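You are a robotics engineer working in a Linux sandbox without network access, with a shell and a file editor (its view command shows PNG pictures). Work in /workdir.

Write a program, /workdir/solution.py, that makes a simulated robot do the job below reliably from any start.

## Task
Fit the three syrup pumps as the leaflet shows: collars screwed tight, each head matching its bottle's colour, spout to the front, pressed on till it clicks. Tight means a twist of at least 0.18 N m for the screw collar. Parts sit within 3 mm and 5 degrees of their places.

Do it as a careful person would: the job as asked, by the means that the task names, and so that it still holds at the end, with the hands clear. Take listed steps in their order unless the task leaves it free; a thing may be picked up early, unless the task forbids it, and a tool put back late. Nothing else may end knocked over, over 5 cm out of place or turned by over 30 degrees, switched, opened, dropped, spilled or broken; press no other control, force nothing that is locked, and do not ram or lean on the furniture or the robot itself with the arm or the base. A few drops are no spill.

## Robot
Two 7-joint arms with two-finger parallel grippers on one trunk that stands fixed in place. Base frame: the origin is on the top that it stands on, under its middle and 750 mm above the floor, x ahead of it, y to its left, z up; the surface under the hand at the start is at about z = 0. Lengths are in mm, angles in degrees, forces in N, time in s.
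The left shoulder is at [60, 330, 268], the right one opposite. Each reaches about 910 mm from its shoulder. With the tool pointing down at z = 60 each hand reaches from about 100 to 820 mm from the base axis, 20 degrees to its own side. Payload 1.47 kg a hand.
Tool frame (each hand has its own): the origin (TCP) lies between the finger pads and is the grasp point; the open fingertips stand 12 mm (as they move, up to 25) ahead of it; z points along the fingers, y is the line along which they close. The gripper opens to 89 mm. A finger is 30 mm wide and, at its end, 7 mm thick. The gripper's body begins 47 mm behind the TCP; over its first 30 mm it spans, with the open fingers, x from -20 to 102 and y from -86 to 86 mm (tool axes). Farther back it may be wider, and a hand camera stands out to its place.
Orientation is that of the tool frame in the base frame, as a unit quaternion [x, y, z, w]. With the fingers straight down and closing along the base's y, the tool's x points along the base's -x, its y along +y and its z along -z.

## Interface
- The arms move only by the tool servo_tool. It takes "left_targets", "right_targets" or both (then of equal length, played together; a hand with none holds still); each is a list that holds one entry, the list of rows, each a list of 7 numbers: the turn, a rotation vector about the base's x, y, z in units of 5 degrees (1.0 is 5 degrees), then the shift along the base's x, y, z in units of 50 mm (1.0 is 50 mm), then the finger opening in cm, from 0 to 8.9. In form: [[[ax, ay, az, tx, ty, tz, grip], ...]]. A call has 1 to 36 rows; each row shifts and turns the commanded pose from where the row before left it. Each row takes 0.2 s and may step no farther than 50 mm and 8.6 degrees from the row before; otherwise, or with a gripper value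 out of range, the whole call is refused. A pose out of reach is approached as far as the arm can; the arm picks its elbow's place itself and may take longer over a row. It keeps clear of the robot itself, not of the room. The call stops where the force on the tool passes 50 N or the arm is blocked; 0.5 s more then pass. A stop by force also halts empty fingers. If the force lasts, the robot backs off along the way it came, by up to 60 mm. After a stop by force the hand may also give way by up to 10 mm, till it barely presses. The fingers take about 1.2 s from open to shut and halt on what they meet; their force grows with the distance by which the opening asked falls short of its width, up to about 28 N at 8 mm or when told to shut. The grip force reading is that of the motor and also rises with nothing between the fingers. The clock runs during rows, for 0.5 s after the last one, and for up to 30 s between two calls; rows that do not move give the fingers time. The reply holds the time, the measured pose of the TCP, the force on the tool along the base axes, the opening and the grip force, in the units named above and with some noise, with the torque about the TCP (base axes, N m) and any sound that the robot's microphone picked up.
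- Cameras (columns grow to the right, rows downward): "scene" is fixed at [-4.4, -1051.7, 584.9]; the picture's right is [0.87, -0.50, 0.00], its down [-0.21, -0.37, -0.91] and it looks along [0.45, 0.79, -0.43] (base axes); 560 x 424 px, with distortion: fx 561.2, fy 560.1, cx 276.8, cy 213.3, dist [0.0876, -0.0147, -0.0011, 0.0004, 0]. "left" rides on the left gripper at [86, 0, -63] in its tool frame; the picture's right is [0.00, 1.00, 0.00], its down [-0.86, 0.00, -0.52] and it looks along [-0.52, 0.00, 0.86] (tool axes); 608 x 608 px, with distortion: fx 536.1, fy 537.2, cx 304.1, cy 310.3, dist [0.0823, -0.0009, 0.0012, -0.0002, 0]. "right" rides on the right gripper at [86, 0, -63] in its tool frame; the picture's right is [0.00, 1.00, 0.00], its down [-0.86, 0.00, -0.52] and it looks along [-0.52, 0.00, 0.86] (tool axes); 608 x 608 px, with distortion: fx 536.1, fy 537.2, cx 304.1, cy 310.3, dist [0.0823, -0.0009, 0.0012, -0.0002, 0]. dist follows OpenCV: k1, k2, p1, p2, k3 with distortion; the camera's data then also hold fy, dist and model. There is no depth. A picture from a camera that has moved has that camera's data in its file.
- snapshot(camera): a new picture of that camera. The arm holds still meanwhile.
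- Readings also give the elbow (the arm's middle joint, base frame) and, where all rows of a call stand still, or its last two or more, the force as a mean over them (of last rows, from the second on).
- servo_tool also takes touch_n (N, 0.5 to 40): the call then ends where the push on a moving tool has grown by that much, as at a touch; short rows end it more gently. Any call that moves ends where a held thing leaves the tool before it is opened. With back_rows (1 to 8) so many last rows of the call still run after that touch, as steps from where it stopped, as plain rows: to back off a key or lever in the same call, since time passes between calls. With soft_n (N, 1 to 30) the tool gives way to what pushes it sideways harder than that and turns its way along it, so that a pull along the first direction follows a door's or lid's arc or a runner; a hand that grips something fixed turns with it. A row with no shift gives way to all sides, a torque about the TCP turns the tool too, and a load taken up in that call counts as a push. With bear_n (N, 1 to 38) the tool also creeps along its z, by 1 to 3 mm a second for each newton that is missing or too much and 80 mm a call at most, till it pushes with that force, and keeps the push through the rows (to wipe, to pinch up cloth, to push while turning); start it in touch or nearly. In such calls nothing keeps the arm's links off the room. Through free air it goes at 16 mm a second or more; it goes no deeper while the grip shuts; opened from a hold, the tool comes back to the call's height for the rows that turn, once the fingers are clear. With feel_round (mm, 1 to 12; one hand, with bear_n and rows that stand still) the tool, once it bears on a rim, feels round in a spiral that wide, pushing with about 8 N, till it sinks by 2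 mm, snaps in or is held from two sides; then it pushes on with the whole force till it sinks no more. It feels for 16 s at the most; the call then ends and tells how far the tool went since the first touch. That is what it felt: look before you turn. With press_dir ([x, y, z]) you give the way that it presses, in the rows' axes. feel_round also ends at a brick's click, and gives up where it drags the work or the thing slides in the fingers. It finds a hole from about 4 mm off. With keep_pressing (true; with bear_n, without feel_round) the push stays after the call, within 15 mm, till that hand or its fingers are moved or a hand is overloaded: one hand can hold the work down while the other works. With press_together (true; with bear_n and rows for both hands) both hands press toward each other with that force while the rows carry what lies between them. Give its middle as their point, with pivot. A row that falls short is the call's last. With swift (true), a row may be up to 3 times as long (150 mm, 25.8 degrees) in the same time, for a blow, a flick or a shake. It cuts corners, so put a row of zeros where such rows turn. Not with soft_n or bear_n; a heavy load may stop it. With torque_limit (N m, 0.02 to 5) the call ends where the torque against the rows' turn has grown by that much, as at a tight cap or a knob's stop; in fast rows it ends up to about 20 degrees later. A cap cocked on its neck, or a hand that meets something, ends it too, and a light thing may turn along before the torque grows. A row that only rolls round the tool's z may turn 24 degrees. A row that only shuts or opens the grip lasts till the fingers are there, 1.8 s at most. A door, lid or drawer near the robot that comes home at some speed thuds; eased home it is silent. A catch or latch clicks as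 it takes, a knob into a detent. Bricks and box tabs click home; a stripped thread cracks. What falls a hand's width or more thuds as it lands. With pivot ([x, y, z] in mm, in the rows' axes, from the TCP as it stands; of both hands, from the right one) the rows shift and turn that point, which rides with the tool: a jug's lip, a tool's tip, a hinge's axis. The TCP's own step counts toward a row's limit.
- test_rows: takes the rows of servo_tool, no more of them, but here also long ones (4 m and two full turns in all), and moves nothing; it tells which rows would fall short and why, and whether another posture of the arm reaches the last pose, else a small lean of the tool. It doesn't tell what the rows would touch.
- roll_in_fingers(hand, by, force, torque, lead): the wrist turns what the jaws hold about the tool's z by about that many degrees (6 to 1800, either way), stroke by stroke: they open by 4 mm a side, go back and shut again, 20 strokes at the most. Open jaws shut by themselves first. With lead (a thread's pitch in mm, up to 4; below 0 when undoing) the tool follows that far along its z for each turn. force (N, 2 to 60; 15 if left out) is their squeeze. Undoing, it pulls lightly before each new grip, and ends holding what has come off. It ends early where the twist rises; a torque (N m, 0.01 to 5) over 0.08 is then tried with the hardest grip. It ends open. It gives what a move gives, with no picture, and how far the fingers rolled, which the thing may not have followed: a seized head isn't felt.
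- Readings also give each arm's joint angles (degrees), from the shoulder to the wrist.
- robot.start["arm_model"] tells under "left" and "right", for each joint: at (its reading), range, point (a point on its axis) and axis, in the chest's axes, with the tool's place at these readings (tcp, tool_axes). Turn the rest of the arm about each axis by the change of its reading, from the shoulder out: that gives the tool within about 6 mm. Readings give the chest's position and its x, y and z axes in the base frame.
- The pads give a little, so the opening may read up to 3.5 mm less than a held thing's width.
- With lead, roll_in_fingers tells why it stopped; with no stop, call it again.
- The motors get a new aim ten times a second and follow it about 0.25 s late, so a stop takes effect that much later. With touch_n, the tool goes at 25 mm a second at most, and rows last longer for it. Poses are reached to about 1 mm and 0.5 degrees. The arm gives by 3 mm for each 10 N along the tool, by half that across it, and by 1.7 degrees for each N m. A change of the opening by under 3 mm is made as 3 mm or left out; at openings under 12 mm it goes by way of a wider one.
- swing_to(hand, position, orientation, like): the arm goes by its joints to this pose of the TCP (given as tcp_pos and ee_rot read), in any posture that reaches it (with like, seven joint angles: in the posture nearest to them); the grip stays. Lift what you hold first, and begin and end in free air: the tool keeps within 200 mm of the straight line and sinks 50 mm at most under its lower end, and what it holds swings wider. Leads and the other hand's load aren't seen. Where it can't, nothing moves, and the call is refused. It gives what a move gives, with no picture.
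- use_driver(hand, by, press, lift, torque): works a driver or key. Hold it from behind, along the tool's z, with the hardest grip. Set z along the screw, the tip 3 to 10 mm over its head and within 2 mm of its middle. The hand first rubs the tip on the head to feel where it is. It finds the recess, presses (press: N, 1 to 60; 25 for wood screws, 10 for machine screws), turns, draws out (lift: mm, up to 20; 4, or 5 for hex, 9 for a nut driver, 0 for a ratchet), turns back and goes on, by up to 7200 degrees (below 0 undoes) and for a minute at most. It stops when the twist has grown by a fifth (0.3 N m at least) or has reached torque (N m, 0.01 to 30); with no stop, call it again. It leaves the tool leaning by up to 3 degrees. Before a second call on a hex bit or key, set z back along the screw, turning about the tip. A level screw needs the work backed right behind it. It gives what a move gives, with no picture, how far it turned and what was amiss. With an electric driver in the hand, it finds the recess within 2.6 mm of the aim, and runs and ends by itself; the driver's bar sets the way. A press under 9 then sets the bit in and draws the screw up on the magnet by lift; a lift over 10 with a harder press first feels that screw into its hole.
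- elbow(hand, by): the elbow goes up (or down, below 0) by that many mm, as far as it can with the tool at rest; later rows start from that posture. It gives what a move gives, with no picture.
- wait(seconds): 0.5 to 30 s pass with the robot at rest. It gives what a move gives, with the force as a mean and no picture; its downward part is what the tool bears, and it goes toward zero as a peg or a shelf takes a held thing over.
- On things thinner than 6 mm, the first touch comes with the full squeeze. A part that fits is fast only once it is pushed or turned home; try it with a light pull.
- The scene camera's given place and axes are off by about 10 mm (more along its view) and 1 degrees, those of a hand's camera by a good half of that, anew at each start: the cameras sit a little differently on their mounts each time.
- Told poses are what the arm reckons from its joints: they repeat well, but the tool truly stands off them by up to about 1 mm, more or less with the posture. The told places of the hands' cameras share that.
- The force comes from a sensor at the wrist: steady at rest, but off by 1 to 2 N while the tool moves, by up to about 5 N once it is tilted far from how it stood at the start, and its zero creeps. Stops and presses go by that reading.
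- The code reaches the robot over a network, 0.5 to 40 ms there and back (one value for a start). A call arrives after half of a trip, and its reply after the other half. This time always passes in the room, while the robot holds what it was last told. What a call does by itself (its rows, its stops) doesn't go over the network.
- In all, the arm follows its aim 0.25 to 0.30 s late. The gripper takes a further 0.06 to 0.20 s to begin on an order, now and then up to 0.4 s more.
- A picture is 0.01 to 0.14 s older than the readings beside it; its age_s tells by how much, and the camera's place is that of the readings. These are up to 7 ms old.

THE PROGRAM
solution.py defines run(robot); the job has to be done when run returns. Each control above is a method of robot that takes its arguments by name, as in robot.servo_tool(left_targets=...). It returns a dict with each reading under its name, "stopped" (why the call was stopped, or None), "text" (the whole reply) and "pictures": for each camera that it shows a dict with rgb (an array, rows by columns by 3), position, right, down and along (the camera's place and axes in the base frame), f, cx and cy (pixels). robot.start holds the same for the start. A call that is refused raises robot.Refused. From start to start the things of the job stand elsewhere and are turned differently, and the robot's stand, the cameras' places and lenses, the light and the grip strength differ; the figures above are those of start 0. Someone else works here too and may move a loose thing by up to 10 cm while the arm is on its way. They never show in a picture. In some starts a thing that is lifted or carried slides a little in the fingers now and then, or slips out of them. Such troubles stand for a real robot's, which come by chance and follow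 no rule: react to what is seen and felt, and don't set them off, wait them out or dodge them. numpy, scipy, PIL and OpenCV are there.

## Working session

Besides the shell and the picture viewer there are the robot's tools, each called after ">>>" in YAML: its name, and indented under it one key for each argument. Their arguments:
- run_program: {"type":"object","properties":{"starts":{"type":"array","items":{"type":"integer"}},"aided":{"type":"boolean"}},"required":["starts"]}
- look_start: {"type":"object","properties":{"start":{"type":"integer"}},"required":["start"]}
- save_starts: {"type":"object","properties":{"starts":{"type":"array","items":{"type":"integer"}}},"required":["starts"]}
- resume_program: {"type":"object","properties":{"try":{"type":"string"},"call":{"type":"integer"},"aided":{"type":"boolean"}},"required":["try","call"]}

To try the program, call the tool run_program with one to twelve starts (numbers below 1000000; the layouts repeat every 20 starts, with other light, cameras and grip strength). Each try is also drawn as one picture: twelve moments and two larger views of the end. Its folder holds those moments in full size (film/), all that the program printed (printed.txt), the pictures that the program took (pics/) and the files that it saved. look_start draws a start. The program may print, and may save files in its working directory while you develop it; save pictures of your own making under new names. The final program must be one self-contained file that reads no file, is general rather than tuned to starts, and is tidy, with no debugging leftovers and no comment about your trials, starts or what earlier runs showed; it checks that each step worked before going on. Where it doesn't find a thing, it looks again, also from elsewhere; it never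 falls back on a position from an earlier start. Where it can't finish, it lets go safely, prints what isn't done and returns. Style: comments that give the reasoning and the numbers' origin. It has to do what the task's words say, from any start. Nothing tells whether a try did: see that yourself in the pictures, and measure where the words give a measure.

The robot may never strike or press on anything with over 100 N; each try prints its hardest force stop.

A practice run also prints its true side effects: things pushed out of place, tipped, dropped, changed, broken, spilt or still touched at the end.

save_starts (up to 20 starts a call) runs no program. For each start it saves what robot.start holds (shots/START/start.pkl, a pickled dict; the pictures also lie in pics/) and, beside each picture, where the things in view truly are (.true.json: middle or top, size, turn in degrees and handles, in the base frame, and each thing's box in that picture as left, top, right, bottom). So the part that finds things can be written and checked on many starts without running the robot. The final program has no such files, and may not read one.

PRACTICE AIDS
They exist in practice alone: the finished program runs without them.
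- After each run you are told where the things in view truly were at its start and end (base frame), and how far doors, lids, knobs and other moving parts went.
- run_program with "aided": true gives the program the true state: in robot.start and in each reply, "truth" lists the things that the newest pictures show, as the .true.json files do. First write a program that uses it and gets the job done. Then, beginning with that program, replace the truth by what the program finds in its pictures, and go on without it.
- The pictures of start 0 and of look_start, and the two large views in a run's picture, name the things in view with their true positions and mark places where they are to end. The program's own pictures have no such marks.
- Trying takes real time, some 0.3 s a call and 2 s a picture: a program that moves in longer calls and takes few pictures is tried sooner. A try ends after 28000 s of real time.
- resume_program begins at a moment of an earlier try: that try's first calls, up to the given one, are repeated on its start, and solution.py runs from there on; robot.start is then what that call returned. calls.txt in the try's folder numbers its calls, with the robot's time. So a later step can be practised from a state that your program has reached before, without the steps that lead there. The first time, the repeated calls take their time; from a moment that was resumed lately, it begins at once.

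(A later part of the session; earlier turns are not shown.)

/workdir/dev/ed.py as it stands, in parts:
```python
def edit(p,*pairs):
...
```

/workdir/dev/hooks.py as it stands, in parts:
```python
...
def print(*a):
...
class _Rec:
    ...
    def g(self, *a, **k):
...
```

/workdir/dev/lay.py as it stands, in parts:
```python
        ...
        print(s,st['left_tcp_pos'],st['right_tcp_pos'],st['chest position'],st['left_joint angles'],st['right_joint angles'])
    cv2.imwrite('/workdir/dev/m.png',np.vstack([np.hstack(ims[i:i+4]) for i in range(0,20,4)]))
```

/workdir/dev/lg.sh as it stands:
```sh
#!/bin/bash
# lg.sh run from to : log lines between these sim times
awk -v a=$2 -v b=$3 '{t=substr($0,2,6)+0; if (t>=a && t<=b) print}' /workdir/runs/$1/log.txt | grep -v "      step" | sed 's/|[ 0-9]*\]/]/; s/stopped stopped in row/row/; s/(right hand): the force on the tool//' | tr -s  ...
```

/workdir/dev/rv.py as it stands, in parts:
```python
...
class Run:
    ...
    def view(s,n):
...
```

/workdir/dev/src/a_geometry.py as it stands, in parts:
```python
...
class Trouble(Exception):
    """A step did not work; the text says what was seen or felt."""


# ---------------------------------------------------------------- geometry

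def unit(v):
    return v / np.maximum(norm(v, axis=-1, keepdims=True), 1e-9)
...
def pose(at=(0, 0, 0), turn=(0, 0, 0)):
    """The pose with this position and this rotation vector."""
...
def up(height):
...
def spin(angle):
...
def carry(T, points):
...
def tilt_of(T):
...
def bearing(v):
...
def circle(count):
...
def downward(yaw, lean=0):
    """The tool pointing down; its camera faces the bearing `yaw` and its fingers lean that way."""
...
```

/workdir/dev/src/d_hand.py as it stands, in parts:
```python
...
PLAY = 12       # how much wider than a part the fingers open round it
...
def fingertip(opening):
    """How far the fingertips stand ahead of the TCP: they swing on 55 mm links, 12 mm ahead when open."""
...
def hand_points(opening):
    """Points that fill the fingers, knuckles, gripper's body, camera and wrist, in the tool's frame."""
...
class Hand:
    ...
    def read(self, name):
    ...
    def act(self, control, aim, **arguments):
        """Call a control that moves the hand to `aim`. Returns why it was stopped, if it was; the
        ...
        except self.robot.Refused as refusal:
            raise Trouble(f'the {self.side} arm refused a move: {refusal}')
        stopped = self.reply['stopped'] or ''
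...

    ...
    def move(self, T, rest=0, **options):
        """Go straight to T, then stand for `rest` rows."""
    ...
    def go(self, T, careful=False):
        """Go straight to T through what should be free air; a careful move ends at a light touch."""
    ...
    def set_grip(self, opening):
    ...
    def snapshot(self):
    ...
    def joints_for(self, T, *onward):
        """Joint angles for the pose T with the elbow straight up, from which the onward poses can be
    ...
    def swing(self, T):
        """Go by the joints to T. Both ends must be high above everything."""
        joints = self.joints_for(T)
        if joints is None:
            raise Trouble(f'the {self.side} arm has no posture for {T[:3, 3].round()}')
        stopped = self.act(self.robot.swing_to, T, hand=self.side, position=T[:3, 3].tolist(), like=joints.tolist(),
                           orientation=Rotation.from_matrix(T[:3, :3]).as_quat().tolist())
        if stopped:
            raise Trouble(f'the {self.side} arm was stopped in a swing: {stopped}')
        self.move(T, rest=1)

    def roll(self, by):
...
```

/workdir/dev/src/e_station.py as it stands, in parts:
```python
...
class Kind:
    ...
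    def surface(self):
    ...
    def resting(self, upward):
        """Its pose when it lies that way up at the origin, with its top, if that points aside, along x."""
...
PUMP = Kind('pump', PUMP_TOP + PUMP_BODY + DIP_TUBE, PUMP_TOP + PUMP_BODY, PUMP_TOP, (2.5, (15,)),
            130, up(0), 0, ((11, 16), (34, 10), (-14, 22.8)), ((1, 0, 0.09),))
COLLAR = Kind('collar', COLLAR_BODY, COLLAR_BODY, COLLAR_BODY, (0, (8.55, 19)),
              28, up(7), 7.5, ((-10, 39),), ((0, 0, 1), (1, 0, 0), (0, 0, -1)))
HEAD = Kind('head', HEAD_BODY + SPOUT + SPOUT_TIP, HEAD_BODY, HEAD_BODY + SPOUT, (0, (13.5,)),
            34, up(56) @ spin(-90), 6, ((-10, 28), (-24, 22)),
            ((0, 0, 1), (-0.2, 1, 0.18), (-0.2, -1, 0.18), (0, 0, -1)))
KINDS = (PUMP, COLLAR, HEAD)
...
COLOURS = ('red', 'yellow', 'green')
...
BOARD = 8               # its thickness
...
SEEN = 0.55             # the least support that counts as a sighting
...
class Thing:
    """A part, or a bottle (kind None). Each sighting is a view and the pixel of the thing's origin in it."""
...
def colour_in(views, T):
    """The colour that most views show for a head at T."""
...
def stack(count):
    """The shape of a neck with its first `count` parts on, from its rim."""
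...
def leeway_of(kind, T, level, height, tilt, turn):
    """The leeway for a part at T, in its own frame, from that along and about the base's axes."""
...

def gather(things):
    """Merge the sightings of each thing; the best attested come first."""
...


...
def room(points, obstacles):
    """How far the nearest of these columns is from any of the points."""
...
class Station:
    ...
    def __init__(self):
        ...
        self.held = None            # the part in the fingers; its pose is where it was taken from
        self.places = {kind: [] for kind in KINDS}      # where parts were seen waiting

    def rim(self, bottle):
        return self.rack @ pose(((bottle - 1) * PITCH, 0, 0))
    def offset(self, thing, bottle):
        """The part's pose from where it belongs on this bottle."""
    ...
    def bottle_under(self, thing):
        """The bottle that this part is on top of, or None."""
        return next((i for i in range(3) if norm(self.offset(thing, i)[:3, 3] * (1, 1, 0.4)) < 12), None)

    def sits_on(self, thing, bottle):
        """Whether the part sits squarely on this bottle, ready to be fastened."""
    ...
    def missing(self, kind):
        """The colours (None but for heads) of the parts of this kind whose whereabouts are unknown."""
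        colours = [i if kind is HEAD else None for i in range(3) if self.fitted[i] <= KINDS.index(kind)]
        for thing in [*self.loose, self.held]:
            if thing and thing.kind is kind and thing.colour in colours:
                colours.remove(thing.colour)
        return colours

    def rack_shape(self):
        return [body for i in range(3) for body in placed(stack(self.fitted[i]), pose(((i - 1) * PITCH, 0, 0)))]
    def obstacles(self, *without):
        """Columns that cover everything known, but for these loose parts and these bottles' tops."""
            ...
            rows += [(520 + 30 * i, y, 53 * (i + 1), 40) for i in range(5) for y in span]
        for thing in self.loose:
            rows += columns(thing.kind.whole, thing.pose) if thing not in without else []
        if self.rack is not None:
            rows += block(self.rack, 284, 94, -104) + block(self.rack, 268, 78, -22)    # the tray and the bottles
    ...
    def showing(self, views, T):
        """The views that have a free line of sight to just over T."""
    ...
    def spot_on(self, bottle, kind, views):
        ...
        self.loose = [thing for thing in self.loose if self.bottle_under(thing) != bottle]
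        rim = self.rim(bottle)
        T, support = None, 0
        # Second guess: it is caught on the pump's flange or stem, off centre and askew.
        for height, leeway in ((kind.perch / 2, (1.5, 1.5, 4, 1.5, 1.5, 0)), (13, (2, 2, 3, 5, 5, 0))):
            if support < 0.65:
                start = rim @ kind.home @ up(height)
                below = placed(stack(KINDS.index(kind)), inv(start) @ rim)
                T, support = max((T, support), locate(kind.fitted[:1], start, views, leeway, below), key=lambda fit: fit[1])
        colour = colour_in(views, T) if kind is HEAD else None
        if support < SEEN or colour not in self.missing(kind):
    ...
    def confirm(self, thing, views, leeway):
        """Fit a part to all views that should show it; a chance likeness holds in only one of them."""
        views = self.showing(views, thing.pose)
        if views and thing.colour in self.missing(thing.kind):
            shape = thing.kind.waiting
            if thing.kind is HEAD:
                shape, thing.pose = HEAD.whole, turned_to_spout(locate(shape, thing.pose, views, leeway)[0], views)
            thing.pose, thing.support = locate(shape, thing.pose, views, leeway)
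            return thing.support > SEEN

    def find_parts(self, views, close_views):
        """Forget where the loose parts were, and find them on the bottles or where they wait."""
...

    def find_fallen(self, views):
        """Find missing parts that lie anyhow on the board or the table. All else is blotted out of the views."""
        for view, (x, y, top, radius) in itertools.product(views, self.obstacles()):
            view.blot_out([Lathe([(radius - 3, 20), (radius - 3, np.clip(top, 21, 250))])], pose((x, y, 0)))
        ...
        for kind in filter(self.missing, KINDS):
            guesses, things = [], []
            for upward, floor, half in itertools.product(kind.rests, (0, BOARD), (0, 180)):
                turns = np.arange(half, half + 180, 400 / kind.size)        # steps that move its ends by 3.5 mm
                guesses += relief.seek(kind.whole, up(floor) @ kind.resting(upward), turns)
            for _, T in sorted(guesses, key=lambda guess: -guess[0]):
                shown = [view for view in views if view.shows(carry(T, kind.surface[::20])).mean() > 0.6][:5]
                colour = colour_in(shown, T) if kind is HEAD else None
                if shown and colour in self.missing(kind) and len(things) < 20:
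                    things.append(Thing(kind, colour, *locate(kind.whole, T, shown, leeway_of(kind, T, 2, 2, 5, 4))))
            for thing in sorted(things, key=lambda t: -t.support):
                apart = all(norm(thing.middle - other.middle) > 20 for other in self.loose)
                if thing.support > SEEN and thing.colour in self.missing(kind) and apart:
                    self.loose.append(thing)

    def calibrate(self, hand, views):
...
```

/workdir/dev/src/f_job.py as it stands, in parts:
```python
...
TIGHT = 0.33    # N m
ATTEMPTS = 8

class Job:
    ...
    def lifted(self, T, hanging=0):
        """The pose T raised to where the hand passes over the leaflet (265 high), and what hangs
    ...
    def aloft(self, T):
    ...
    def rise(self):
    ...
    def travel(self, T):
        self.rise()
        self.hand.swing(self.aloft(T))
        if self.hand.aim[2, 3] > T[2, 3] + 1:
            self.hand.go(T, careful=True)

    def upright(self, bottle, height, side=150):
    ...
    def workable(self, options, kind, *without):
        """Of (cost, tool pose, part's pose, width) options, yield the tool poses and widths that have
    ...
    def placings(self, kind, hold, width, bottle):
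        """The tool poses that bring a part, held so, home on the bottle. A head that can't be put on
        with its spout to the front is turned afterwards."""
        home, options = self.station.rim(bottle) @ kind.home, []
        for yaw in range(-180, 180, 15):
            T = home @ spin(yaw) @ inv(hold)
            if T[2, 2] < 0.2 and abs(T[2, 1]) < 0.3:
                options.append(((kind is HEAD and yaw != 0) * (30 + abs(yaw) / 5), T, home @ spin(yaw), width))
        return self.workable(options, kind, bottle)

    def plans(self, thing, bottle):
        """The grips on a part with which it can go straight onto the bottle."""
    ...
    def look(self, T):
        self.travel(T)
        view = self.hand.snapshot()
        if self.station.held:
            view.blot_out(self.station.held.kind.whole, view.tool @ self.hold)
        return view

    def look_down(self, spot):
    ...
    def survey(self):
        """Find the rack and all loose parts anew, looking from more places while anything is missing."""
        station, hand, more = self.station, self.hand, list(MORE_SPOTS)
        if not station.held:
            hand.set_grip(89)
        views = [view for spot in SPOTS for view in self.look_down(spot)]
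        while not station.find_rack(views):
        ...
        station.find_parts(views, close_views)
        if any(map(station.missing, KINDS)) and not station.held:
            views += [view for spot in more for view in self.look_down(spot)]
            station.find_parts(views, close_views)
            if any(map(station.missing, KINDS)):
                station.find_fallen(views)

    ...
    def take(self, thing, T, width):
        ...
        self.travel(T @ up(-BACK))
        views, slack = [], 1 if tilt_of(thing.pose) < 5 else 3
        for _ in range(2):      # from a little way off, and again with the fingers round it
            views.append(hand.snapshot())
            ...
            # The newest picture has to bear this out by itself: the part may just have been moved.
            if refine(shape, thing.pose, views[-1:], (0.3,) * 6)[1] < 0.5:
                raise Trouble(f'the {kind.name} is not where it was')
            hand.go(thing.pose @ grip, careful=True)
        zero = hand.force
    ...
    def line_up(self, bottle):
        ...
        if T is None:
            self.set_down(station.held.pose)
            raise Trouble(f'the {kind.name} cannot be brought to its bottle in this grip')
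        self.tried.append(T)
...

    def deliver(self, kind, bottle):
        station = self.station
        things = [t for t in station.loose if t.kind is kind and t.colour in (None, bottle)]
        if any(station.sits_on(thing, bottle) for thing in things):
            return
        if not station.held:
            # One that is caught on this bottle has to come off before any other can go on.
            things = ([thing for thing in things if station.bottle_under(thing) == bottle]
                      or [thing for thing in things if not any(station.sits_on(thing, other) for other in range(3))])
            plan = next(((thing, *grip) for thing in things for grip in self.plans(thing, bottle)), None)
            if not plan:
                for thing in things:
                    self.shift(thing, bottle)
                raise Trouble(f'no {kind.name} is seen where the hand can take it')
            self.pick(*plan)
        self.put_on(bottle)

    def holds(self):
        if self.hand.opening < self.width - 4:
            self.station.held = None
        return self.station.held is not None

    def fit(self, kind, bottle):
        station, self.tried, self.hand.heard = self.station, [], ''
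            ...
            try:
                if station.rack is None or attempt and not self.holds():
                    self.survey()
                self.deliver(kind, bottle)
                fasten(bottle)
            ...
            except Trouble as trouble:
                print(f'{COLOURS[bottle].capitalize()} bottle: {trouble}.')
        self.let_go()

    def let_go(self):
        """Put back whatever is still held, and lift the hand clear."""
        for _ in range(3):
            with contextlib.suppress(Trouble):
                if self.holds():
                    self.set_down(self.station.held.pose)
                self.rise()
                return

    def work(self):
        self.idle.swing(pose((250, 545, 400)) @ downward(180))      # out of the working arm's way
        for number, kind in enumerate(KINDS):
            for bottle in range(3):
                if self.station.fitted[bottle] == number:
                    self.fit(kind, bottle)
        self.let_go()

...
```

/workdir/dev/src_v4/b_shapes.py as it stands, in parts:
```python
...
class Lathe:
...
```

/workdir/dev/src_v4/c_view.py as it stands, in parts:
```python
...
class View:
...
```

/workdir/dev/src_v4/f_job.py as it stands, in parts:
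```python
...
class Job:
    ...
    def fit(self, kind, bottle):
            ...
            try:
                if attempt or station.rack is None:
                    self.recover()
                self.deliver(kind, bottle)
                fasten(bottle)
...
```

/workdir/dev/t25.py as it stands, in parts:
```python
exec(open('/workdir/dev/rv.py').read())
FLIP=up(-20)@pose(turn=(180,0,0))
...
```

```bash
cd /workdir/dev; ./lg.sh 022_start42 821 888 | grep "pic \|find_fallen" | cut -c1-120 | tr '\n' ';' | cut -c1-1500; echo; ./lg.sh 022_start50 162 320 | grep -v "pic \|locate\[\(spot_on\|confirm\|find_fallen\|track_rack\)" | grep -v "head\|collar"| cut -c1-150 | head -30;  ./lg.sh 022_start48 1375 2000 | grep -v "pic \|locate\[\(spot_on\|confirm\|find_fallen\|track_rack\)" | grep -v "head [02] \|roll_in\|collar\|SURVEY" | cut -c1-150 | tail -38; ./lg.sh 022_start42 2100 2136 | grep "pic "
```

```text
[ 827.6] pic 76 (call 408);[ 830.3] pic 77 (call 411);[ 832.7] pic 78 (call 414);[ 836.5] pic 79 (call 417);[ 844.5] pic 80 (call 420);[ 848.6] pic 81 (call 423);[ 852.6] pic 82 (call 426);[ 869.1] pic 83 (call 429);[ 873.1] pic 84 (call 432);[ 876.4] pic 85 (call 435);[ 880.5] pic 86 (call 438);[ 883.1] pic 87 (call 441);[ 887.4] pic 88 (call 444);[ 887.4] locate[find_fallen] moved [-2.39 0.7 -0.38] [-2.25 2.63 -0. ] support 0.39;[ 887.4] locate[find_fallen] moved [ 2.4 -1.18 -2.77] [4.69 1.42 0. ] support 0.33;[ 887.4] locate[find_fallen] moved [ 1.28 0.62 -5.08] [3.32 5.29 0. ] support 0.34;[ 887.4] locate[find_fallen] moved [ 2.75 -0.85 -4.54] [3.15 6.3 0. ] support 0.36;[ 887.4] locate[find_fallen] moved [-1.83 2.57 -3.54] [-7.1 -3.5 0. ] support 0.39;[ 887.4] locate[find_fallen] moved [-1.56 2.07 -2.09] [ 5.2 -1.69 0. ] support 0.37;[ 887.4] locate[find_fallen] moved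 [-0.63 -0.78 -1.8 ] [ 1.87 4.11 -0. ] support 0.38;[ 887.4] locate[find_fallen] moved [0.93 0.94 4.44] [3.46 6.45 0. ] support 0.32;[ 887.4] locate[find_fallen] moved [-2.76 0.7 2.92] [-8.04 0.25 0. ] support 0.31;[ 887.4] locate[find_fallen] moved [-0.08 1.2 1.3 ] [-0.6 -2.97 0. ] support 0.31;[ 887.4] locate[find_fallen] moved [ 0.84 -1.68 1.05] [3.22 5.15 0. ] support 0.29;[ 887.4] locate[find_fallen] moved [ 1.2 -2.64 1.58] [-6.78 1.32 0. ] support 0.38;[ 887.4] locate[find_fallen] moved [ 1.24 -2.62 4.91] [-8.02 -6.55 0. ] support 0.38;[ 887.4] locate[find_fallen] moved [-0.82 0.57 0.89] [-2.37 1.7 0. 

[ 162.7] >>> Yellow bottle: TEST the part slipped out of the fingers.
[ 229.6] SURVEY rack [ 361.02 -102.17 143.51] [ -0.66 0.57 -91.72] fitted [1, 0, 0]
[ 229.6] pump None [392.32 126.74 130.49] tilt 0.0 yaw 0.0 s 0.73 n 4
[ 229.6] pump None [279.96 -1.24 22.94] tilt 84.7 yaw 50.0 s 0.79 n 0
[ 229.6] TRUE syrup pump [303.0, 29.0, 19.0] 146.0 85
[ 268.8] locate[take] moved [ 0.26 0.65 -0.21] [ 0.03 -0.34 0. ] support 0.74
[ 272.6] locate[take] moved [ 0.08 -0.25 -0.15] [-0.07 0.08 0. ] support 0.75
[ 278.9] locate[check_hold] moved [ 0.35 -0.35 -0.43] [0.09 0.03 0. ] support 0.7
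[ 278.9] PICKED pump None [392.67 127.14 130.14] tilt 0.3 yaw 0.0 s 0.73 n 4 w 16.0 tool z [ 0.01 0. -1. ] [ 54.8 18.4 -0.8 94.7 0. 66.5 -125.9]
[ 284.8] locate[check_hold] moved [ 0.09 0.03 -0.08] [0.03 0.01 0. ] support 0.73
[ 287.6] locate[check_hold] moved [-0. -0.01 -0. ] [ 0. 0. -0.] support 0.69
[ 294.7] lined up 1 off [ 0.61 -0.58 121.9 ] [-0.09 0.26 -0.08] tool z [-0.01 -0. -1. ]
[ 300.5] call 169 servo_tool heard None row 5 changed [361.5, -102.7, 173.5] [-0.3, 0.4, 0.2] w 16.0 
[ 319.3] EXAMINE pump 1 off [0.37 0.04 0.64] [ 0.47 -0.02 -0.13] 0.82 rack yaw -91.7 | true [361.0, -102.0, 105.0] yaw -124.0 tilt 0
[ 319.3] >>> Green bottle: no pump is seen where the hand can take it.
[1442.1] head 1 [ 297.32 -414.65 14.5 ] tilt 0.0 yaw -47.1 s 0.55 n 2
[1442.1] TRUE pump head [309.0, -431.0, 13.0] -142.0 163
[1471.8] locate[take] moved [0.16 0.02 0.15] [ 0.05 -0.25 -4.38] support 0.39
[1471.8] >>> Yellow bottle: the head is not where it was.
[1538.0] head 1 [ 297.61 -414.71 14.9 ] tilt 0.0 yaw -46.8 s 0.57 n 2
[1538.0] TRUE pump head [309.0, -431.0, 13.0] -142.0 163
[1564.4] locate[take] moved [-0.28 -0.27 0.08] [ 0.14 0.11 -4.8 ] support 0.48
[1564.4] >>> Yellow bottle: the head is not where it was.
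[1630.5] head 1 [ 297.45 -414.81 14.78] tilt 0.0 yaw -46.8 s 0.56 n 2
[1630.5] TRUE pump head [309.0, -431.0, 13.0] -142.0 163
[1658.9] locate[take] moved [ 0.95 0.5 -0.03] [ 0.07 0.04 -1.09] support 0.43
[1658.9] >>> Yellow bottle: the head is not where it was.
[1720.4] head 1 [ 297.5 -413.94 4.04] tilt 165.4 yaw -49.5 s 0.86 n 0
[1720.4] TRUE pump head [309.0, -431.0, 13.0] -142.0 163
[1766.1] locate[take] moved [-0.35 -0.92 -0.39] [ 2.05 -1.48 0.04] support 0.85
[1769.9] locate[take] moved [-0.01 -0.19 0.34] [ 0.09 -0.08 0.22] support 0.86
[1776.0] locate[check_hold] moved [ 0.19 -0.34 -0.02] [0.04 0.47 0.23] support 0.72
[1776.0] PICKED head 1 [ 298.12 -412.99 4.38] tilt 162.7 yaw -49.4 s 0.86 n 0 w 22.0 tool z [ 0.66 0.61 -0.44] [ -74.8 -4.7 2.1 164.1 58. 74.1 -148.5]
[1795.5] call 987 servo_tool heard None row 1 changed [293.7, -445.7, 34.4] [0.2, 0.5, 0.9] w 22.0 
[1800.3] SET DOWN [ 300.18 -409.6 21.13] [ 7.68 131.66 109.17]
[1800.3] >>> Yellow bottle: the head had to be laid down elsewhere first.
[1864.1] head 1 [ 297.38 -414.47 15.38] tilt 80.1 yaw 168.4 s 0.84 n 0
[1864.1] TRUE pump head [278.0, -423.0, 9.0] -151.0 80
[1908.1] locate[take] moved [ 0.29 -0.61 0.14] [-0.05 0.15 -0.38] support 0.77
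[1912.0] locate[take] moved [-0.14 0.33 -0.09] [ 0.31 -0.13 -0.09] support 0.69
[1918.3] locate[check_hold] moved [ 0.78 -0.09 -0.72] [-0.07 5.54 -4.08] support 0.51
[1918.3] locate[check_hold] moved [ 1.85 -0.02 -0.39] [0.08 5.91 2.73] support 0.45
[1918.3] PICKED head 1 [ 297.31 -414.36 15.08] tilt 80.3 yaw 168.3 s 0.84 n 0 w 21.1 tool z [-0.05 -0.34 -0.94] [-12.2 -29.6 0. 170.9 -31.4 41.8 111.7
[1931.4] locate[check_hold] moved [ 1.31 -0.06 0.52] [-0.04 0.49 -5.06] support 0.53
[1931.4] locate[check_hold] moved [ 2.27 -0.06 0.93] [ 0.01 0.79 -5.34] support 0.55
[1933.9] locate[check_hold] moved [-0.21 -0.01 -0.09] [-0.01 -0.08 0.48] support 0.54
[1933.9] locate[check_hold] moved [-0.94 0.06 -0.42] [-0.05 -0.28 -0.03] support 0.57
[1940.4] lined up 1 off [ 0.16 0.25 16.08] [ 0.03 -0.09 0.08] tool z [ 0.92 -0.01 -0.4 ]
[1941.6] call 1063 servo_tool heard None row 1 changed [361.5, -100.0, 185.3] [-0.6, 0.8, -1.3] w 20.4 
[1951.1] press: 15 [361.8 -99.4 180.2] F [-2.62 -3.88 16.11] 
[1979.5] >>> Yellow bottle: the head does not sit on its bottle.
[1979.5] >>> Not done on the yellow bottle: head.
[1979.5] END
[2108.9] pic 239 (call 1014)
[2112.7] pic 240 (call 1017)
[2118.8] pic 241 (call 1023)
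[2128.9] pic 242 (call 1030)
[2132.0] pic 243 (call 1033)
```

```bash
cd /workdir/dev; cat > t26.py <<'E'
exec(open('/workdir/dev/rv.py').read())
ims=[]
for spec in sys.argv[1:]:
    name,ns=spec.split(':'); R=Run(name)
    for n in ns.split(','):
        v=R.view(int(n)); im=(255*(v.rgb/255)**.7).astype(np.uint8)[...,::-1]; im=cv2.resize(im,(400,400),interpolation=cv2.INTER_AREA); cv2.putText(im,f'{name[-2:]}:{n}',(3,16),0,.6,(0,255,255),2); ims.append(im)
while len(ims)%4: ims.append(ims[0]*0)
cv2.imwrite('/workdir/dev/m.png',np.vstack([np.hstack(ims[i:i+4]) for i in range(0,len(ims),4)]))
E
./lg.sh 022_start50 900 1250 | grep "DROP\|pic \|>>>" | tr '\n' ';' | cut -c1-900; python3 t26.py 022_start42:76,77,240,241,242,243
```

```text
[ 937.7] pic 121 (call 447);[ 941.5] pic 122 (call 450);[ 947.7] pic 123 (call 456);[ 955.4] pic 124 (call 463);[ 958.1] pic 125 (call 466);[ 965.4] >>> Red bottle: the collar met something on its way down.;[ 971.3] pic 126 (call 479);[ 974.0] pic 127 (call 482);[ 977.7] >>> Red bottle: the collar met something on its way down.;[ 988.5] pic 128 (call 492);[ 991.1] pic 129 (call 495);[ 996.1] >>> Red bottle: the collar met something on its way down.;[1005.2] pic 130 (call 506);[1007.8] pic 131 (call 509);[1011.5] >>> Red bottle: the collar met something on its way down.;[1020.0] pic 132 (call 519);[1022.6] pic 133 (call 522);[1029.9] >>> Red bottle: the collar met something on its way down.;[1069.5] pic 134 (call 546);[1073.3] pic 135 (call 549);[1079.6] pic 136 (call 555);[1086.8] pic 137 (call 562);[1089.6] pic 138 (call 565);[1112.9] pic 139 (call 580);[1119.4] pic 140 (call 583);[1225
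```

View /workdir/dev/m.png

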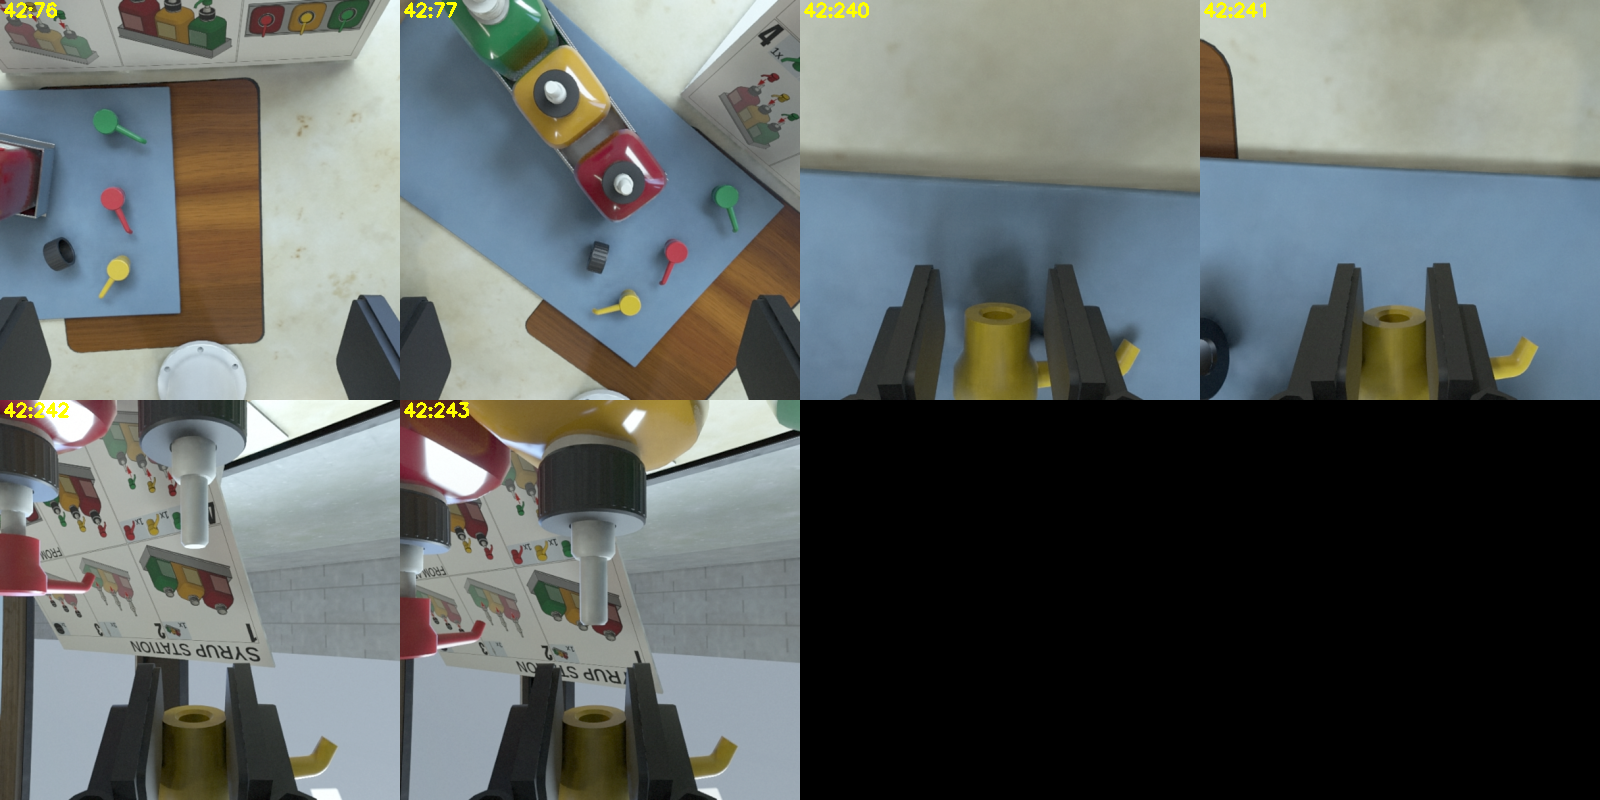

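```bash
cd /workdir/dev; cat > t27.py <<'E'
exec(open('/workdir/dev/rv.py').read())
R=Run('022_start42'); vs=[R.view(i) for i in range(76,89)]; S=R.job.station; S.rack=R.racks[-1]; S.fitted=[2,2,1]; S.touched=True
S.places[PUMP]=[(271,225),(411,224)]
S.find_parts(vs,vs[4:7])
for view, (x, y, top, radius) in itertools.product(vs, S.obstacles()):
    view.blot_out([Lathe([(radius - 3, 20), (radius - 3, np.clip(top, 21, 250))])], pose((x, y, 0)))
true=pose((268,-157,8))@spin(22)@COLLAR.resting((1,0,0)); 
for a in (0,90,180,270):
    T=pose((0,0,8))@spin(22+a)@COLLAR.resting((1,0,0)); T[:2,3]+=np.array([268,-157])-carry(T,(0,0,-10))[:2]
    shown=[v for v in vs if v.shows(carry(T,COLLAR.surface[::20])).mean()>0.6]
    print(a,len(shown),locate(COLLAR.whole,T,shown[:5],leeway_of(COLLAR,T,2,2,5,4))[1],[round(refine(COLLAR.whole,T,[v],(1,1,1,1,1,0))[1],2) for v in shown])
rel=Relief(vs); g=[]
for upward, floor, half in itertools.product(COLLAR.rests, (0, BOARD), (0, 180)):
    turns = np.arange(half, half + 180, 400 / COLLAR.size)
    for s,T in rel.seek(COLLAR.whole, up(floor) @ COLLAR.resting(upward), turns): g.append((round(float(s),3),upward,floor,carry(T,(0,0,-10)).round(),round(bearing(T[:3,2]))))
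g.sort(key=lambda x:-x[0])
for i,x in enumerate(g):
    if i<6 or norm(x[3][:2]-(268,-157))<30: print(i,*x)
E
python3 t27.py
```

```text
0 8 0.3432682425488181 [0.15, 0.47, 0.27, 0.33, 0.39, 0.33, 0.27, 0.39]
90 7 0.7582897033158813 [0.78, 0.71, 0.81, 0.79, 0.8, 0.84, 0.86]
180 8 0.36205395996518713 [0.27, 0.36, 0.31, 0.31, 0.4, 0.34, 0.25, 0.31]
270 7 0.7177225340817963 [0.78, 0.72, 0.66, 0.69, 0.68, 0.68, 0.77]
0 0.714 (1, 0, 0) 0 [ 402. -255.   20.] 164
1 0.711 (0, 0, -1) 0 [ 266. -156.   10.] 123
2 0.708 (0, 0, -1) 0 [ 266. -156.   10.] -159
3 0.665 (0, 0, -1) 8 [ 268. -156.   18.] -159
4 0.661 (0, 0, -1) 8 [ 268. -156.   18.] 0
5 0.627 (0, 0, -1) 0 [ 334. -230.   10.] -67
7 0.619 (0, 0, 1) 0 [ 266. -156.   10.] 0
8 0.617 (0, 0, 1) 0 [ 266. -156.   10.] 0
15 0.558 (0, 0, 1) 8 [ 268. -156.   18.] 0
16 0.551 (0, 0, 1) 8 [ 268. -156.   18.] 0
25 0.525 (1, 0, 0) 8 [ 266. -157.   28.] 113
28 0.516 (1, 0, 0) 0 [ 240. -155.   20.] 174
30 0.5 (1, 0, 0) 8 [ 268. -159.   28.] -67
35 0.469 (1, 0, 0) 8 [ 240. -156.   28.] -170
```

```bash
cd /workdir/dev; ./lg.sh 022_start50 780 935 | grep -v "find_fallen\|confirm\| head " | cut -c1-130 | tail -32 | grep -v "pic 11[5-9]\|pic 120"; python3 t26.py 022_start50:112,113,114,125
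```

```text
[ 838.6] pic 109 (call 408)
[ 842.7] pic 110 (call 411)
[ 845.0] pic 111 (call 414)
[ 852.8] pic 112 (call 417)
[ 857.0] pic 113 (call 420)
[ 861.1] pic 114 (call 423)
[ 861.1] locate[spot_on] moved [-1.44 -1.52 -6.47] [ 0.63 -0.38 -0. ] support 0.29
[ 861.1] locate[spot_on] moved [-0.1 -7.17 -2.48] [ 1.51 1.97 -0. ] support 0.3
[ 861.1] locate[spot_on] moved [ 0.19 0.4 -16.66] [-0.13 -0.03 -0. ] support 0.33
[ 861.1] locate[spot_on] moved [ 0.3 1.01 -7.41] [ 2.99 -0.03 -0. ] support 0.25
[ 861.1] locate[spot_on] moved [-0.42 0.09 -1.35] [-0.33 1.99 -0. ] support 0.41
[ 861.1] locate[spot_on] moved [-0.85 -0.77 -9.65] [-2.23 -9.45 -0. ] support 0.32
[ 861.1] locate[track_rack] moved [-0.01 0.11 -0.13] [-0.04 -0.11 0.07] support 0.59
[ 894.3] locate[spot_on] moved [-1.42 -1.57 -6.15] [ 0.49 -0.38 0. ] support 0.3
[ 894.3] locate[spot_on] moved [-0.16 -7.08 -2.53] [1.52 2.56 0. ] support 0.29
[ 894.3] locate[spot_on] moved [ 0.86 0.47 -17.19] [ 0.02 -0.21 -0. ] support 0.31
[ 894.3] locate[spot_on] moved [ 0.34 0.89 -7.28] [3. 0.07 0. ] support 0.25
[ 894.3] locate[spot_on] moved [-0.41 -0.17 -1.98] [ 0.66 -0.3 0. ] support 0.48
[ 894.3] locate[spot_on] moved [ -1.38 -0.43 -10.81] [8.63 3.22 0. ] support 0.35
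[ 894.3] locate[track_rack] moved [ 0. -0. -0.02] [-0.02 -0.01 0. ] support 0.59
[ 894.3] SURVEY rack [ 360.96 -102.42 144.12] [ -0.12 0.85 -91.7 ] fitted [1, 1, 0]
[ 894.3] collar None [223.23 -18.41 28.02] tilt 0.0 yaw 0.0 s 0.88 n 6
[ 894.3] collar None [ 218.33 -178.23 27.91] tilt 0.0 yaw 0.0 s 0.93 n 5
[ 894.3] pump None [279.82 -1.33 23.11] tilt 84.8 yaw 52.5 s 0.81 n 0
[ 894.3] TRUE syrup pump [303.0, 29.0, 19.0] 146.0 85
[ 894.3] TRUE screw collar [357.0, -8.0, 172.0] -89.0 55
```

View /workdir/dev/m.png

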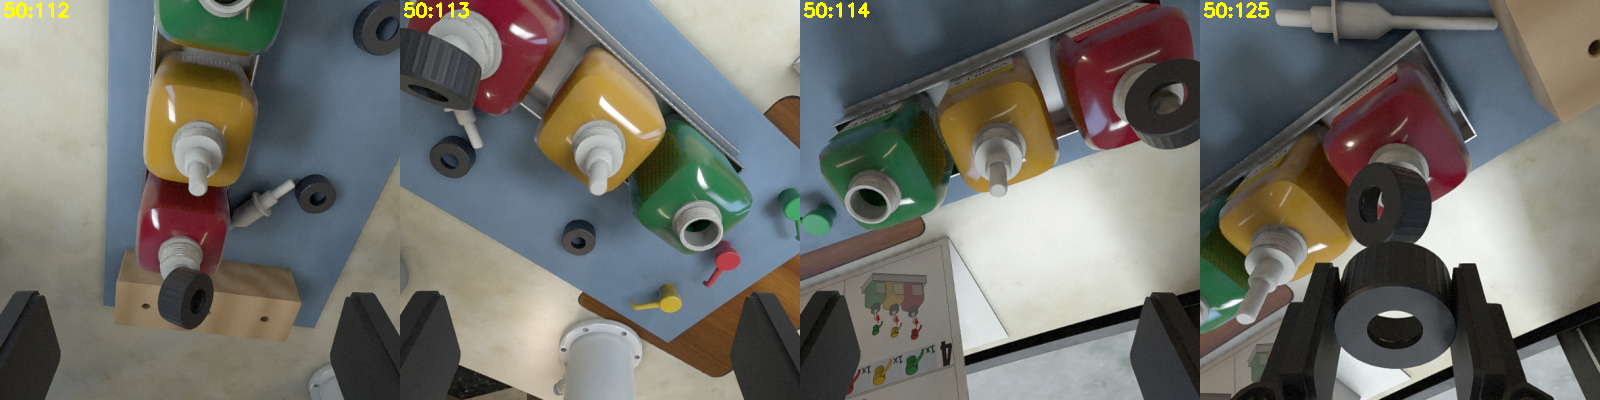

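```bash
cd /workdir/dev; python3 - <<'E'
from ed import edit
edit('src/e_station.py',
("""def gather(things):""","""def right_way_up(kind, T, support, views, cover=()):
    \"\"\"A collar's outline is the same either way up, so a fit to it is tried the other way up as well.\"\"\"
    if kind is COLLAR:
        flip = pose((0, 0, -20), (180, 0, 0))
        as_is, flipped = (refine(COLLAR_BODY, T @ F, views, (1, 1, 1, 1, 1, 0), placed(cover, F)) for F in (np.eye(4), flip))
        if flipped[1] > as_is[1] + 0.02:
            return flipped
    return T, support


def gather(things):"""),
("""        self.places = {kind: [] for kind in KINDS}      # where parts were seen waiting
""","""        self.places = {kind: [] for kind in KINDS}      # where parts were seen waiting
        self.refuted = []           # where the hand came for a part and did not find it
"""),
("""        return next((i for i in range(3) if norm(self.offset(thing, i)[:3, 3] * (1, 1, 0.4)) < 12), None)
""","""        return next((i for i in range(3) if norm(thing.middle[:2] - self.rim(i)[:2, 3]) < 25), None)
"""),
("""        for thing in [*self.loose, self.held]:
            if thing and thing.kind is kind and thing.colour in colours:
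""","""        for thing in self.loose:
            if thing.kind is kind and thing.colour in colours:
"""),
("""    def rack_shape(self):""","""    def credit(self, thing):
        return thing.support - 0.15 * sum(norm(thing.pose[:3, 3] - at) < 6 for at in self.refuted)

    def rack_shape(self):"""),
("""        rim = self.rim(bottle)
        T, support = None, 0
        # Second guess: it is caught on the pump's flange or stem, off centre and askew.
        for height, leeway in ((kind.perch / 2, (1.5, 1.5, 4, 1.5, 1.5, 0)), (13, (2, 2, 3, 5, 5, 0))):
            if support < 0.65:
                start = rim @ kind.home @ up(height)
                below = placed(stack(KINDS.index(kind)), inv(start) @ rim)
                T, support = max((T, support), locate(kind.fitted[:1], start, views, leeway, below), key=lambda fit: fit[1])
""","""        rim, T, support = self.rim(bottle), None, 0
        # It sits squarely; or is caught on the pump's flange or stem; or hangs on the stem's tip like a cap.
        guesses = [(up(kind.perch / 2), (1.5, 1.5, 4, 1.5, 1.5, 0)), (up(13), (2, 2, 3, 5, 5, 0))]
        guesses += [(spin(yaw) @ pose((14, 0, 28), (0, 50, 0)), (3, 3, 3, 12, 12, 0))
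                    for yaw in range(0, 360, 45) if kind is COLLAR]
        for off, leeway in guesses:
            if support < 0.65:
                start = rim @ kind.home @ off
                below = placed(stack(KINDS.index(kind)), rim)
                fit = locate(kind.fitted[:1], start, views, leeway, placed(below, inv(start)))
                fit = right_way_up(kind, *fit, views, placed(below, inv(fit[0])))
                T, support = max((T, support), fit, key=lambda fit: fit[1])
"""),
("""            thing.pose, thing.support = locate(shape, thing.pose, views, leeway)
            return thing.support > SEEN
""","""            thing.pose, thing.support = right_way_up(kind, *locate(shape, thing.pose, views, leeway), views)
            return self.credit(thing) > SEEN and abs(thing.middle[2] - kind.surface[:, 2].mean() - kind.waits) < 6
"""),
("""        views = self.showing(views, thing.pose)
        if views and thing.colour in self.missing(thing.kind):
            shape = thing.kind.waiting
            if thing.kind is HEAD:
""","""        kind, shape, views = thing.kind, thing.kind.waiting, self.showing(views, thing.pose)
        if views and thing.colour in self.missing(kind):
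            if kind is HEAD:
"""),
("""        for view, (x, y, top, radius) in itertools.product(views, self.obstacles()):""",
"""        obstacles = self.obstacles()
        for view, (x, y, top, radius) in itertools.product(views, obstacles):"""),
("""            guesses, things = [], []
            for upward, floor, half in itertools.product(kind.rests, (0, BOARD), (0, 180)):
                turns = np.arange(half, half + 180, 400 / kind.size)        # steps that move its ends by 3.5 mm
                guesses += relief.seek(kind.whole, up(floor) @ kind.resting(upward), turns)
            for _, T in sorted(guesses, key=lambda guess: -guess[0]):
                shown = [view for view in views if view.shows(carry(T, kind.surface[::20])).mean() > 0.6][:5]
                colour = colour_in(shown, T) if kind is HEAD else None
                if shown and colour in self.missing(kind) and len(things) < 20:
                    things.append(Thing(kind, colour, *locate(kind.whole, T, shown, leeway_of(kind, T, 2, 2, 5, 4))))
            for thing in sorted(things, key=lambda t: -t.support):
                apart = all(norm(thing.middle - other.middle) > 20 for other in self.loose)
                if thing.support > SEEN and thing.colour in self.missing(kind) and apart:
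                    self.loose.append(thing)
""","""            things = [thing for upward in kind.rests
                      for thing in itertools.islice(self.spot_lying(kind, upward, relief, views), 8)]
            for thing in sorted(things, key=self.credit, reverse=True):
                apart = all(norm(thing.middle - other.middle) > 20 for other in self.loose)
                if self.credit(thing) > SEEN and thing.colour in self.missing(kind) and apart:
                    self.loose.append(thing)
"""),
("""    def find_fallen(self, views):""","""    def spot_lying(self, kind, upward, relief, views):
        \"\"\"What may be parts that lie this way up, the likeliest first.\"\"\"
        guesses, obstacles = [], self.obstacles()
        for floor, half in itertools.product((0, BOARD), (0, 180)):
            turns = np.arange(half, half + 180, 400 / kind.size)        # steps that move its ends by 3.5 mm
            guesses += relief.seek(kind.whole, up(floor) @ kind.resting(upward), turns)
        for _, T in sorted(guesses, key=lambda guess: -guess[0]):
            points = carry(T, kind.surface[::20])
            shown = [view for view in views if view.shows(points).mean() > 0.6]
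            colour = colour_in(shown, T) if kind is HEAD else None
            if shown and colour in self.missing(kind) and room([points.mean(0)], obstacles) > 0:
                fit = locate(kind.whole, T, shown[:5], leeway_of(kind, T, 2, 2, 5, 4))
                yield Thing(kind, colour, *right_way_up(kind, *fit, shown))

    def find_fallen(self, views):"""),
("""        obstacles = self.obstacles()
        for view, (x, y, top, radius) in itertools.product(views, obstacles):""","""        for view, (x, y, top, radius) in itertools.product(views, self.obstacles()):"""),
)
edit('src/f_job.py',
("ATTEMPTS = 8","ATTEMPTS = 7"),
("""        self.rise()
        self.hand.swing(self.aloft(T))
        if self.hand.aim[2, 3] > T[2, 3] + 1:
            self.hand.go(T, careful=True)
""","""        hand, over = self.hand, self.aloft(T)
        self.rise()
        if not hand.swing(over):        # from one lean to another the tool may sink too far: go by an upright pose
            midway = (hand.aim[:3, 3] + over[:3, 3]) / 2
            midway[:2] += 40 * unit(midway[:2] - hand.shoulder[:2])
            if not (hand.swing(self.aloft(pose(midway) @ downward(bearing(hand.shoulder - midway)))) and hand.swing(over)):
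                raise Trouble(f'the arm found no way to {over[:3, 3].round()}')
        if hand.aim[2, 3] > T[2, 3] + 1:
            hand.go(T, careful=True)
"""),
("""        \"\"\"The tool poses that bring a part, held so, home on the bottle. A head that can't be put on
        with its spout to the front is turned afterwards.\"\"\"
        home, options = self.station.rim(bottle) @ kind.home, []
        for yaw in range(-180, 180, 15):
            T = home @ spin(yaw) @ inv(hold)
            if T[2, 2] < 0.2 and abs(T[2, 1]) < 0.3:
""","""        \"\"\"The tool poses that bring a part, held so, home on the bottle. A head that can't be put on
        with its spout to the front is turned afterwards. Collars and heads fit so closely that the camera
        has to see them from above.\"\"\"
        home, options = self.station.rim(bottle) @ kind.home, []
        in_sight = kind is PUMP or (inv(hold) @ self.hand.mount)[2, 3] > 20
        for yaw in range(-180, 180, 15):
            T = home @ spin(yaw) @ inv(hold)
            if in_sight and T[2, 2] < 0.2 and abs(T[2, 1]) < 0.3:
"""),
("""        self.travel(T)
        view = self.hand.snapshot()
        if self.station.held:
            view.blot_out(self.station.held.kind.whole, view.tool @ self.hold)
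        return view
""","""        self.travel(T)
        return self.hand.snapshot()
"""),
("""        if not station.held:
            hand.set_grip(89)
        views""","""        hand.set_grip(89)
        views"""),
("        if any(map(station.missing, KINDS)) and not station.held:\n","        if any(map(station.missing, KINDS)):\n"),
("""        views, slack = [], 1 if tilt_of(thing.pose) < 5 else 3
""","""        views, expected, slack = [], thing.pose, 1 if tilt_of(thing.pose) < 5 else 3
"""),
("""            if refine(shape, thing.pose, views[-1:], (0.3,) * 6)[1] < 0.5:
                raise Trouble(f'the {kind.name} is not where it was')
""","""            seen, support = right_way_up(kind, *refine(shape, thing.pose, views[-1:], (0.3,) * 6), views)
            if support < 0.5 or seen[:3, 2] @ expected[:3, 2] < 0:
                self.station.refuted.append(expected[:3, 3])
                raise Trouble(f'the {kind.name} is not as it was seen')
"""),
("""            self.set_down(station.held.pose)
            raise Trouble(f'the {kind.name} cannot be""","""            raise Trouble(f'the {kind.name} cannot be"""),
("""    def deliver(self, kind, bottle):
        station = self.station
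        things = [t for t in station.loose if t.kind is kind and t.colour in (None, bottle)]
        if any(station.sits_on(thing, bottle) for thing in things):
            return
        if not station.held:
            # One that is caught on this bottle has to come off before any other can go on.
            things = ([thing for thing in things if station.bottle_under(thing) == bottle]
                      or [thing for thing in things if not any(station.sits_on(thing, other) for other in range(3))])
            plan = next(((thing, *grip) for thing in things for grip in self.plans(thing, bottle)), None)
            if not plan:
                for thing in things:
                    self.shift(thing, bottle)
                raise Trouble(f'no {kind.name} is seen where the hand can take it')
            self.pick(*plan)
        self.put_on(bottle)
""","""    def drag(self, thing):
        \"\"\"Where no grip fits, press the shut fingertips lightly on the part and draw it into the open.\"\"\"
        hand, obstacles = self.hand, self.station.obstacles(thing)
        points, middle = carry(thing.pose, thing.kind.surface), thing.middle
        top = points[np.argmax(points[:, 2] - 0.3 * norm(points - middle, axis=1))]
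        top[:2] = (top[:2] + middle[:2]) / 2
        centre = np.mean([place for places in self.station.places.values() for place in places], axis=0)

        def merit(way):
            # The hand can't point straight down within 250 mm of its shoulder.
            at = middle[:2] + way[:2]
            gaps = [min(room(points[::10] + share * way, obstacles), 50) for share in (0.2, 0.5, 1)]
            return sum(gaps) + min(norm(at - hand.shoulder[:2]), 270) - 0.1 * norm(at - centre)

        for way in sorted(60 * circle(12), key=merit, reverse=True)[:4]:
            options = []
            for lean, side, yaw in itertools.product((0, 15, 30, 45), range(0, 360, 45), range(0, 360, 30)):
                turn = spin(side) @ downward(0, lean) @ spin(yaw)
                lowest = (*np.clip(-100 * turn[2, :2], (-15, -7), (15, 7)), fingertip(0))
                T = pose(top - carry(turn, lowest)) @ turn
                if (lean or not side) and room(carry(pose(way) @ T, hand_points(0)), obstacles) > 3:
                    options.append((0.3 * lean, T, thing.pose, -PLAY))
            for T, _ in self.workable(options, thing.kind, thing):
                if hand.joints_for(self.lifted(T), T, pose(way) @ T) is not None:
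                    self.rise()
                    hand.set_grip(0)
                    self.travel(up(12) @ T)
                    hand.move(up(-8) @ T, touch_n=3)
                    hand.move(pose(way) @ hand.aim, bear_n=3, press_dir=[0, 0, -1], soft_n=8)
                    hand.go(up(20) @ hand.tool)
                    raise Trouble(f'the {thing.kind.name} had to be drawn into the open first')

    def deliver(self, kind, bottle):
        station = self.station
        things = [t for t in station.loose if t.kind is kind and t.colour in (None, bottle)]
        if any(station.sits_on(thing, bottle) for thing in things):
            return
        # One that is caught on this bottle has to come off before any other can go on.
        things = ([thing for thing in things if station.bottle_under(thing) == bottle]
                  or [thing for thing in things if not any(station.sits_on(thing, other) for other in range(3))])
        plan = next(((thing, *grip) for thing in things for grip in self.plans(thing, bottle)), None)
        if not plan:
            for thing in things:
                self.shift(thing, bottle)
                if station.bottle_under(thing) is None:
                    self.drag(thing)
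            raise Trouble(f'no {kind.name} is seen where the hand can take it')
        self.pick(*plan)
        self.put_on(bottle)
"""),
("""    def holds(self):
        if self.hand.opening < self.width - 4:
            self.station.held = None
        return self.station.held is not None

""",""),
("""                if station.rack is None or attempt and not self.holds():
                    self.survey()
""","""                if attempt or station.rack is None:
                    self.survey()
"""),
("""                print(f'{COLOURS[bottle].capitalize()} bottle: {trouble}.')
        self.let_go()
""","""                print(f'{COLOURS[bottle].capitalize()} bottle: {trouble}.')
                self.let_go()
        station.rack = None     # so the next step begins by looking
"""),
("""        \"\"\"Put back whatever is still held, and lift the hand clear.\"\"\"
        for _ in range(3):
            with contextlib.suppress(Trouble):
                if self.holds():
                    self.set_down(self.station.held.pose)
                self.rise()
                return
""","""        \"\"\"Put back whatever is still held, and lift the hand clear.\"\"\"
        for _ in range(3):
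            if self.hand.opening < self.width - 4:
                self.station.held = None
            with contextlib.suppress(Trouble):
                if self.station.held:
                    self.set_down(self.station.held.pose)
                return self.rise()
        raise Trouble('the hand cannot get clear')
"""),
("""        self.idle.swing(pose((250, 545, 400)) @ downward(180))      # out of the working arm's way
        for number, kind in enumerate(KINDS):
            for bottle in range(3):
                if self.station.fitted[bottle] == number:
                    self.fit(kind, bottle)
""","""        if not self.idle.swing(pose((250, 545, 400)) @ downward(180)):
            raise Trouble('the left arm cannot get out of the way')
        # The second round is for what had to be left in the first; there is more room by then.
        for _, (number, kind), bottle in itertools.product(range(2), enumerate(KINDS), range(3)):
            if self.station.fitted[bottle] == number:
                self.fit(kind, bottle)
"""),
)
edit('src/d_hand.py',
("""        \"\"\"Go by the joints to T. Both ends must be high above everything.\"\"\"
        joints = self.joints_for(T)
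        if joints is None:
            raise Trouble(f'the {self.side} arm has no posture for {T[:3, 3].round()}')
        stopped = self.act(self.robot.swing_to, T, hand=self.side, position=T[:3, 3].tolist(), like=joints.tolist(),
                           orientation=Rotation.from_matrix(T[:3, :3]).as_quat().tolist())
        if stopped:
            raise Trouble(f'the {self.side} arm was stopped in a swing: {stopped}')
        self.move(T, rest=1)
""","""        \"\"\"Go by the joints to T, if there is a way. Both ends must be high above everything.\"\"\"
        joints = self.joints_for(T)
        if joints is None:
            return False
        try:
            stopped = self.act(self.robot.swing_to, T, hand=self.side, position=T[:3, 3].tolist(), like=joints.tolist(),
                               orientation=Rotation.from_matrix(T[:3, :3]).as_quat().tolist())
        except Refusal:
            return False
        if stopped or self.move(T, rest=1):
            raise Trouble(f'the {self.side} arm was stopped in a swing')
        return True
"""),
("raise Trouble(f'the {self.side} arm refused","raise Refusal(f'the {self.side} arm refused"))
edit('src/a_geometry.py',("""what was seen or felt.\"\"\"
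""","""what was seen or felt.\"\"\"


class Refusal(Trouble):
    \"\"\"The robot turned a move down, and nothing moved.\"\"\"
"""))
E
grep -n "held" src/*.py | cut -c1-150
```

```text
src/d_hand.py:93:            raise Trouble(f'the {self.side} hand was held up at {self.tool[:3, 3].round()}')
src/e_station.py:25:    def can_be_held(self, hold, width):
src/e_station.py:162:        self.held = None            # the part in the fingers; its pose is where it was taken from
src/f_job.py:15:        self.hold = None        # the held part's pose in the tool's frame
src/f_job.py:30:        held = self.station.held
src/f_job.py:31:        return self.lifted(T, self.hanging(held.kind, self.hold) if held else 0)
src/f_job.py:99:                if kind.can_be_held(inv(T) @ thing.pose, width) and self.over_floor(T, width, kind, thing.pose):
src/f_job.py:105:        """The tool poses that bring a part, held so, home on the bottle. A head that can't be put on
src/f_job.py:123:        """A pose in which a part, held so, can be set down, upright or on its side, where some part waited
src/f_job.py:197:        kind, view = self.station.held.kind, self.hand.snapshot()
src/f_job.py:247:        self.station.held = thing
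src/f_job.py:252:        self.station.held = None
src/f_job.py:256:        """Put the held part down at this pose."""
src/f_job.py:281:        """Bring the held part to just over the bottle. Returns the pose that it is to go down to."""
src/f_job.py:282:        hand, station, kind = self.hand, self.station, self.station.held.kind
src/f_job.py:301:        """Lower the held part onto the bottle till it bears, and let go."""
src/f_job.py:302:        hand, kind = self.hand, self.station.held.kind
src/f_job.py:489:        """Put back whatever is still held, and lift the hand clear."""
src/f_job.py:492:                self.station.held = None
src/f_job.py:494:                if self.station.held:
src/f_job.py:495:                    self.set_down(self.station.held.pose)
```

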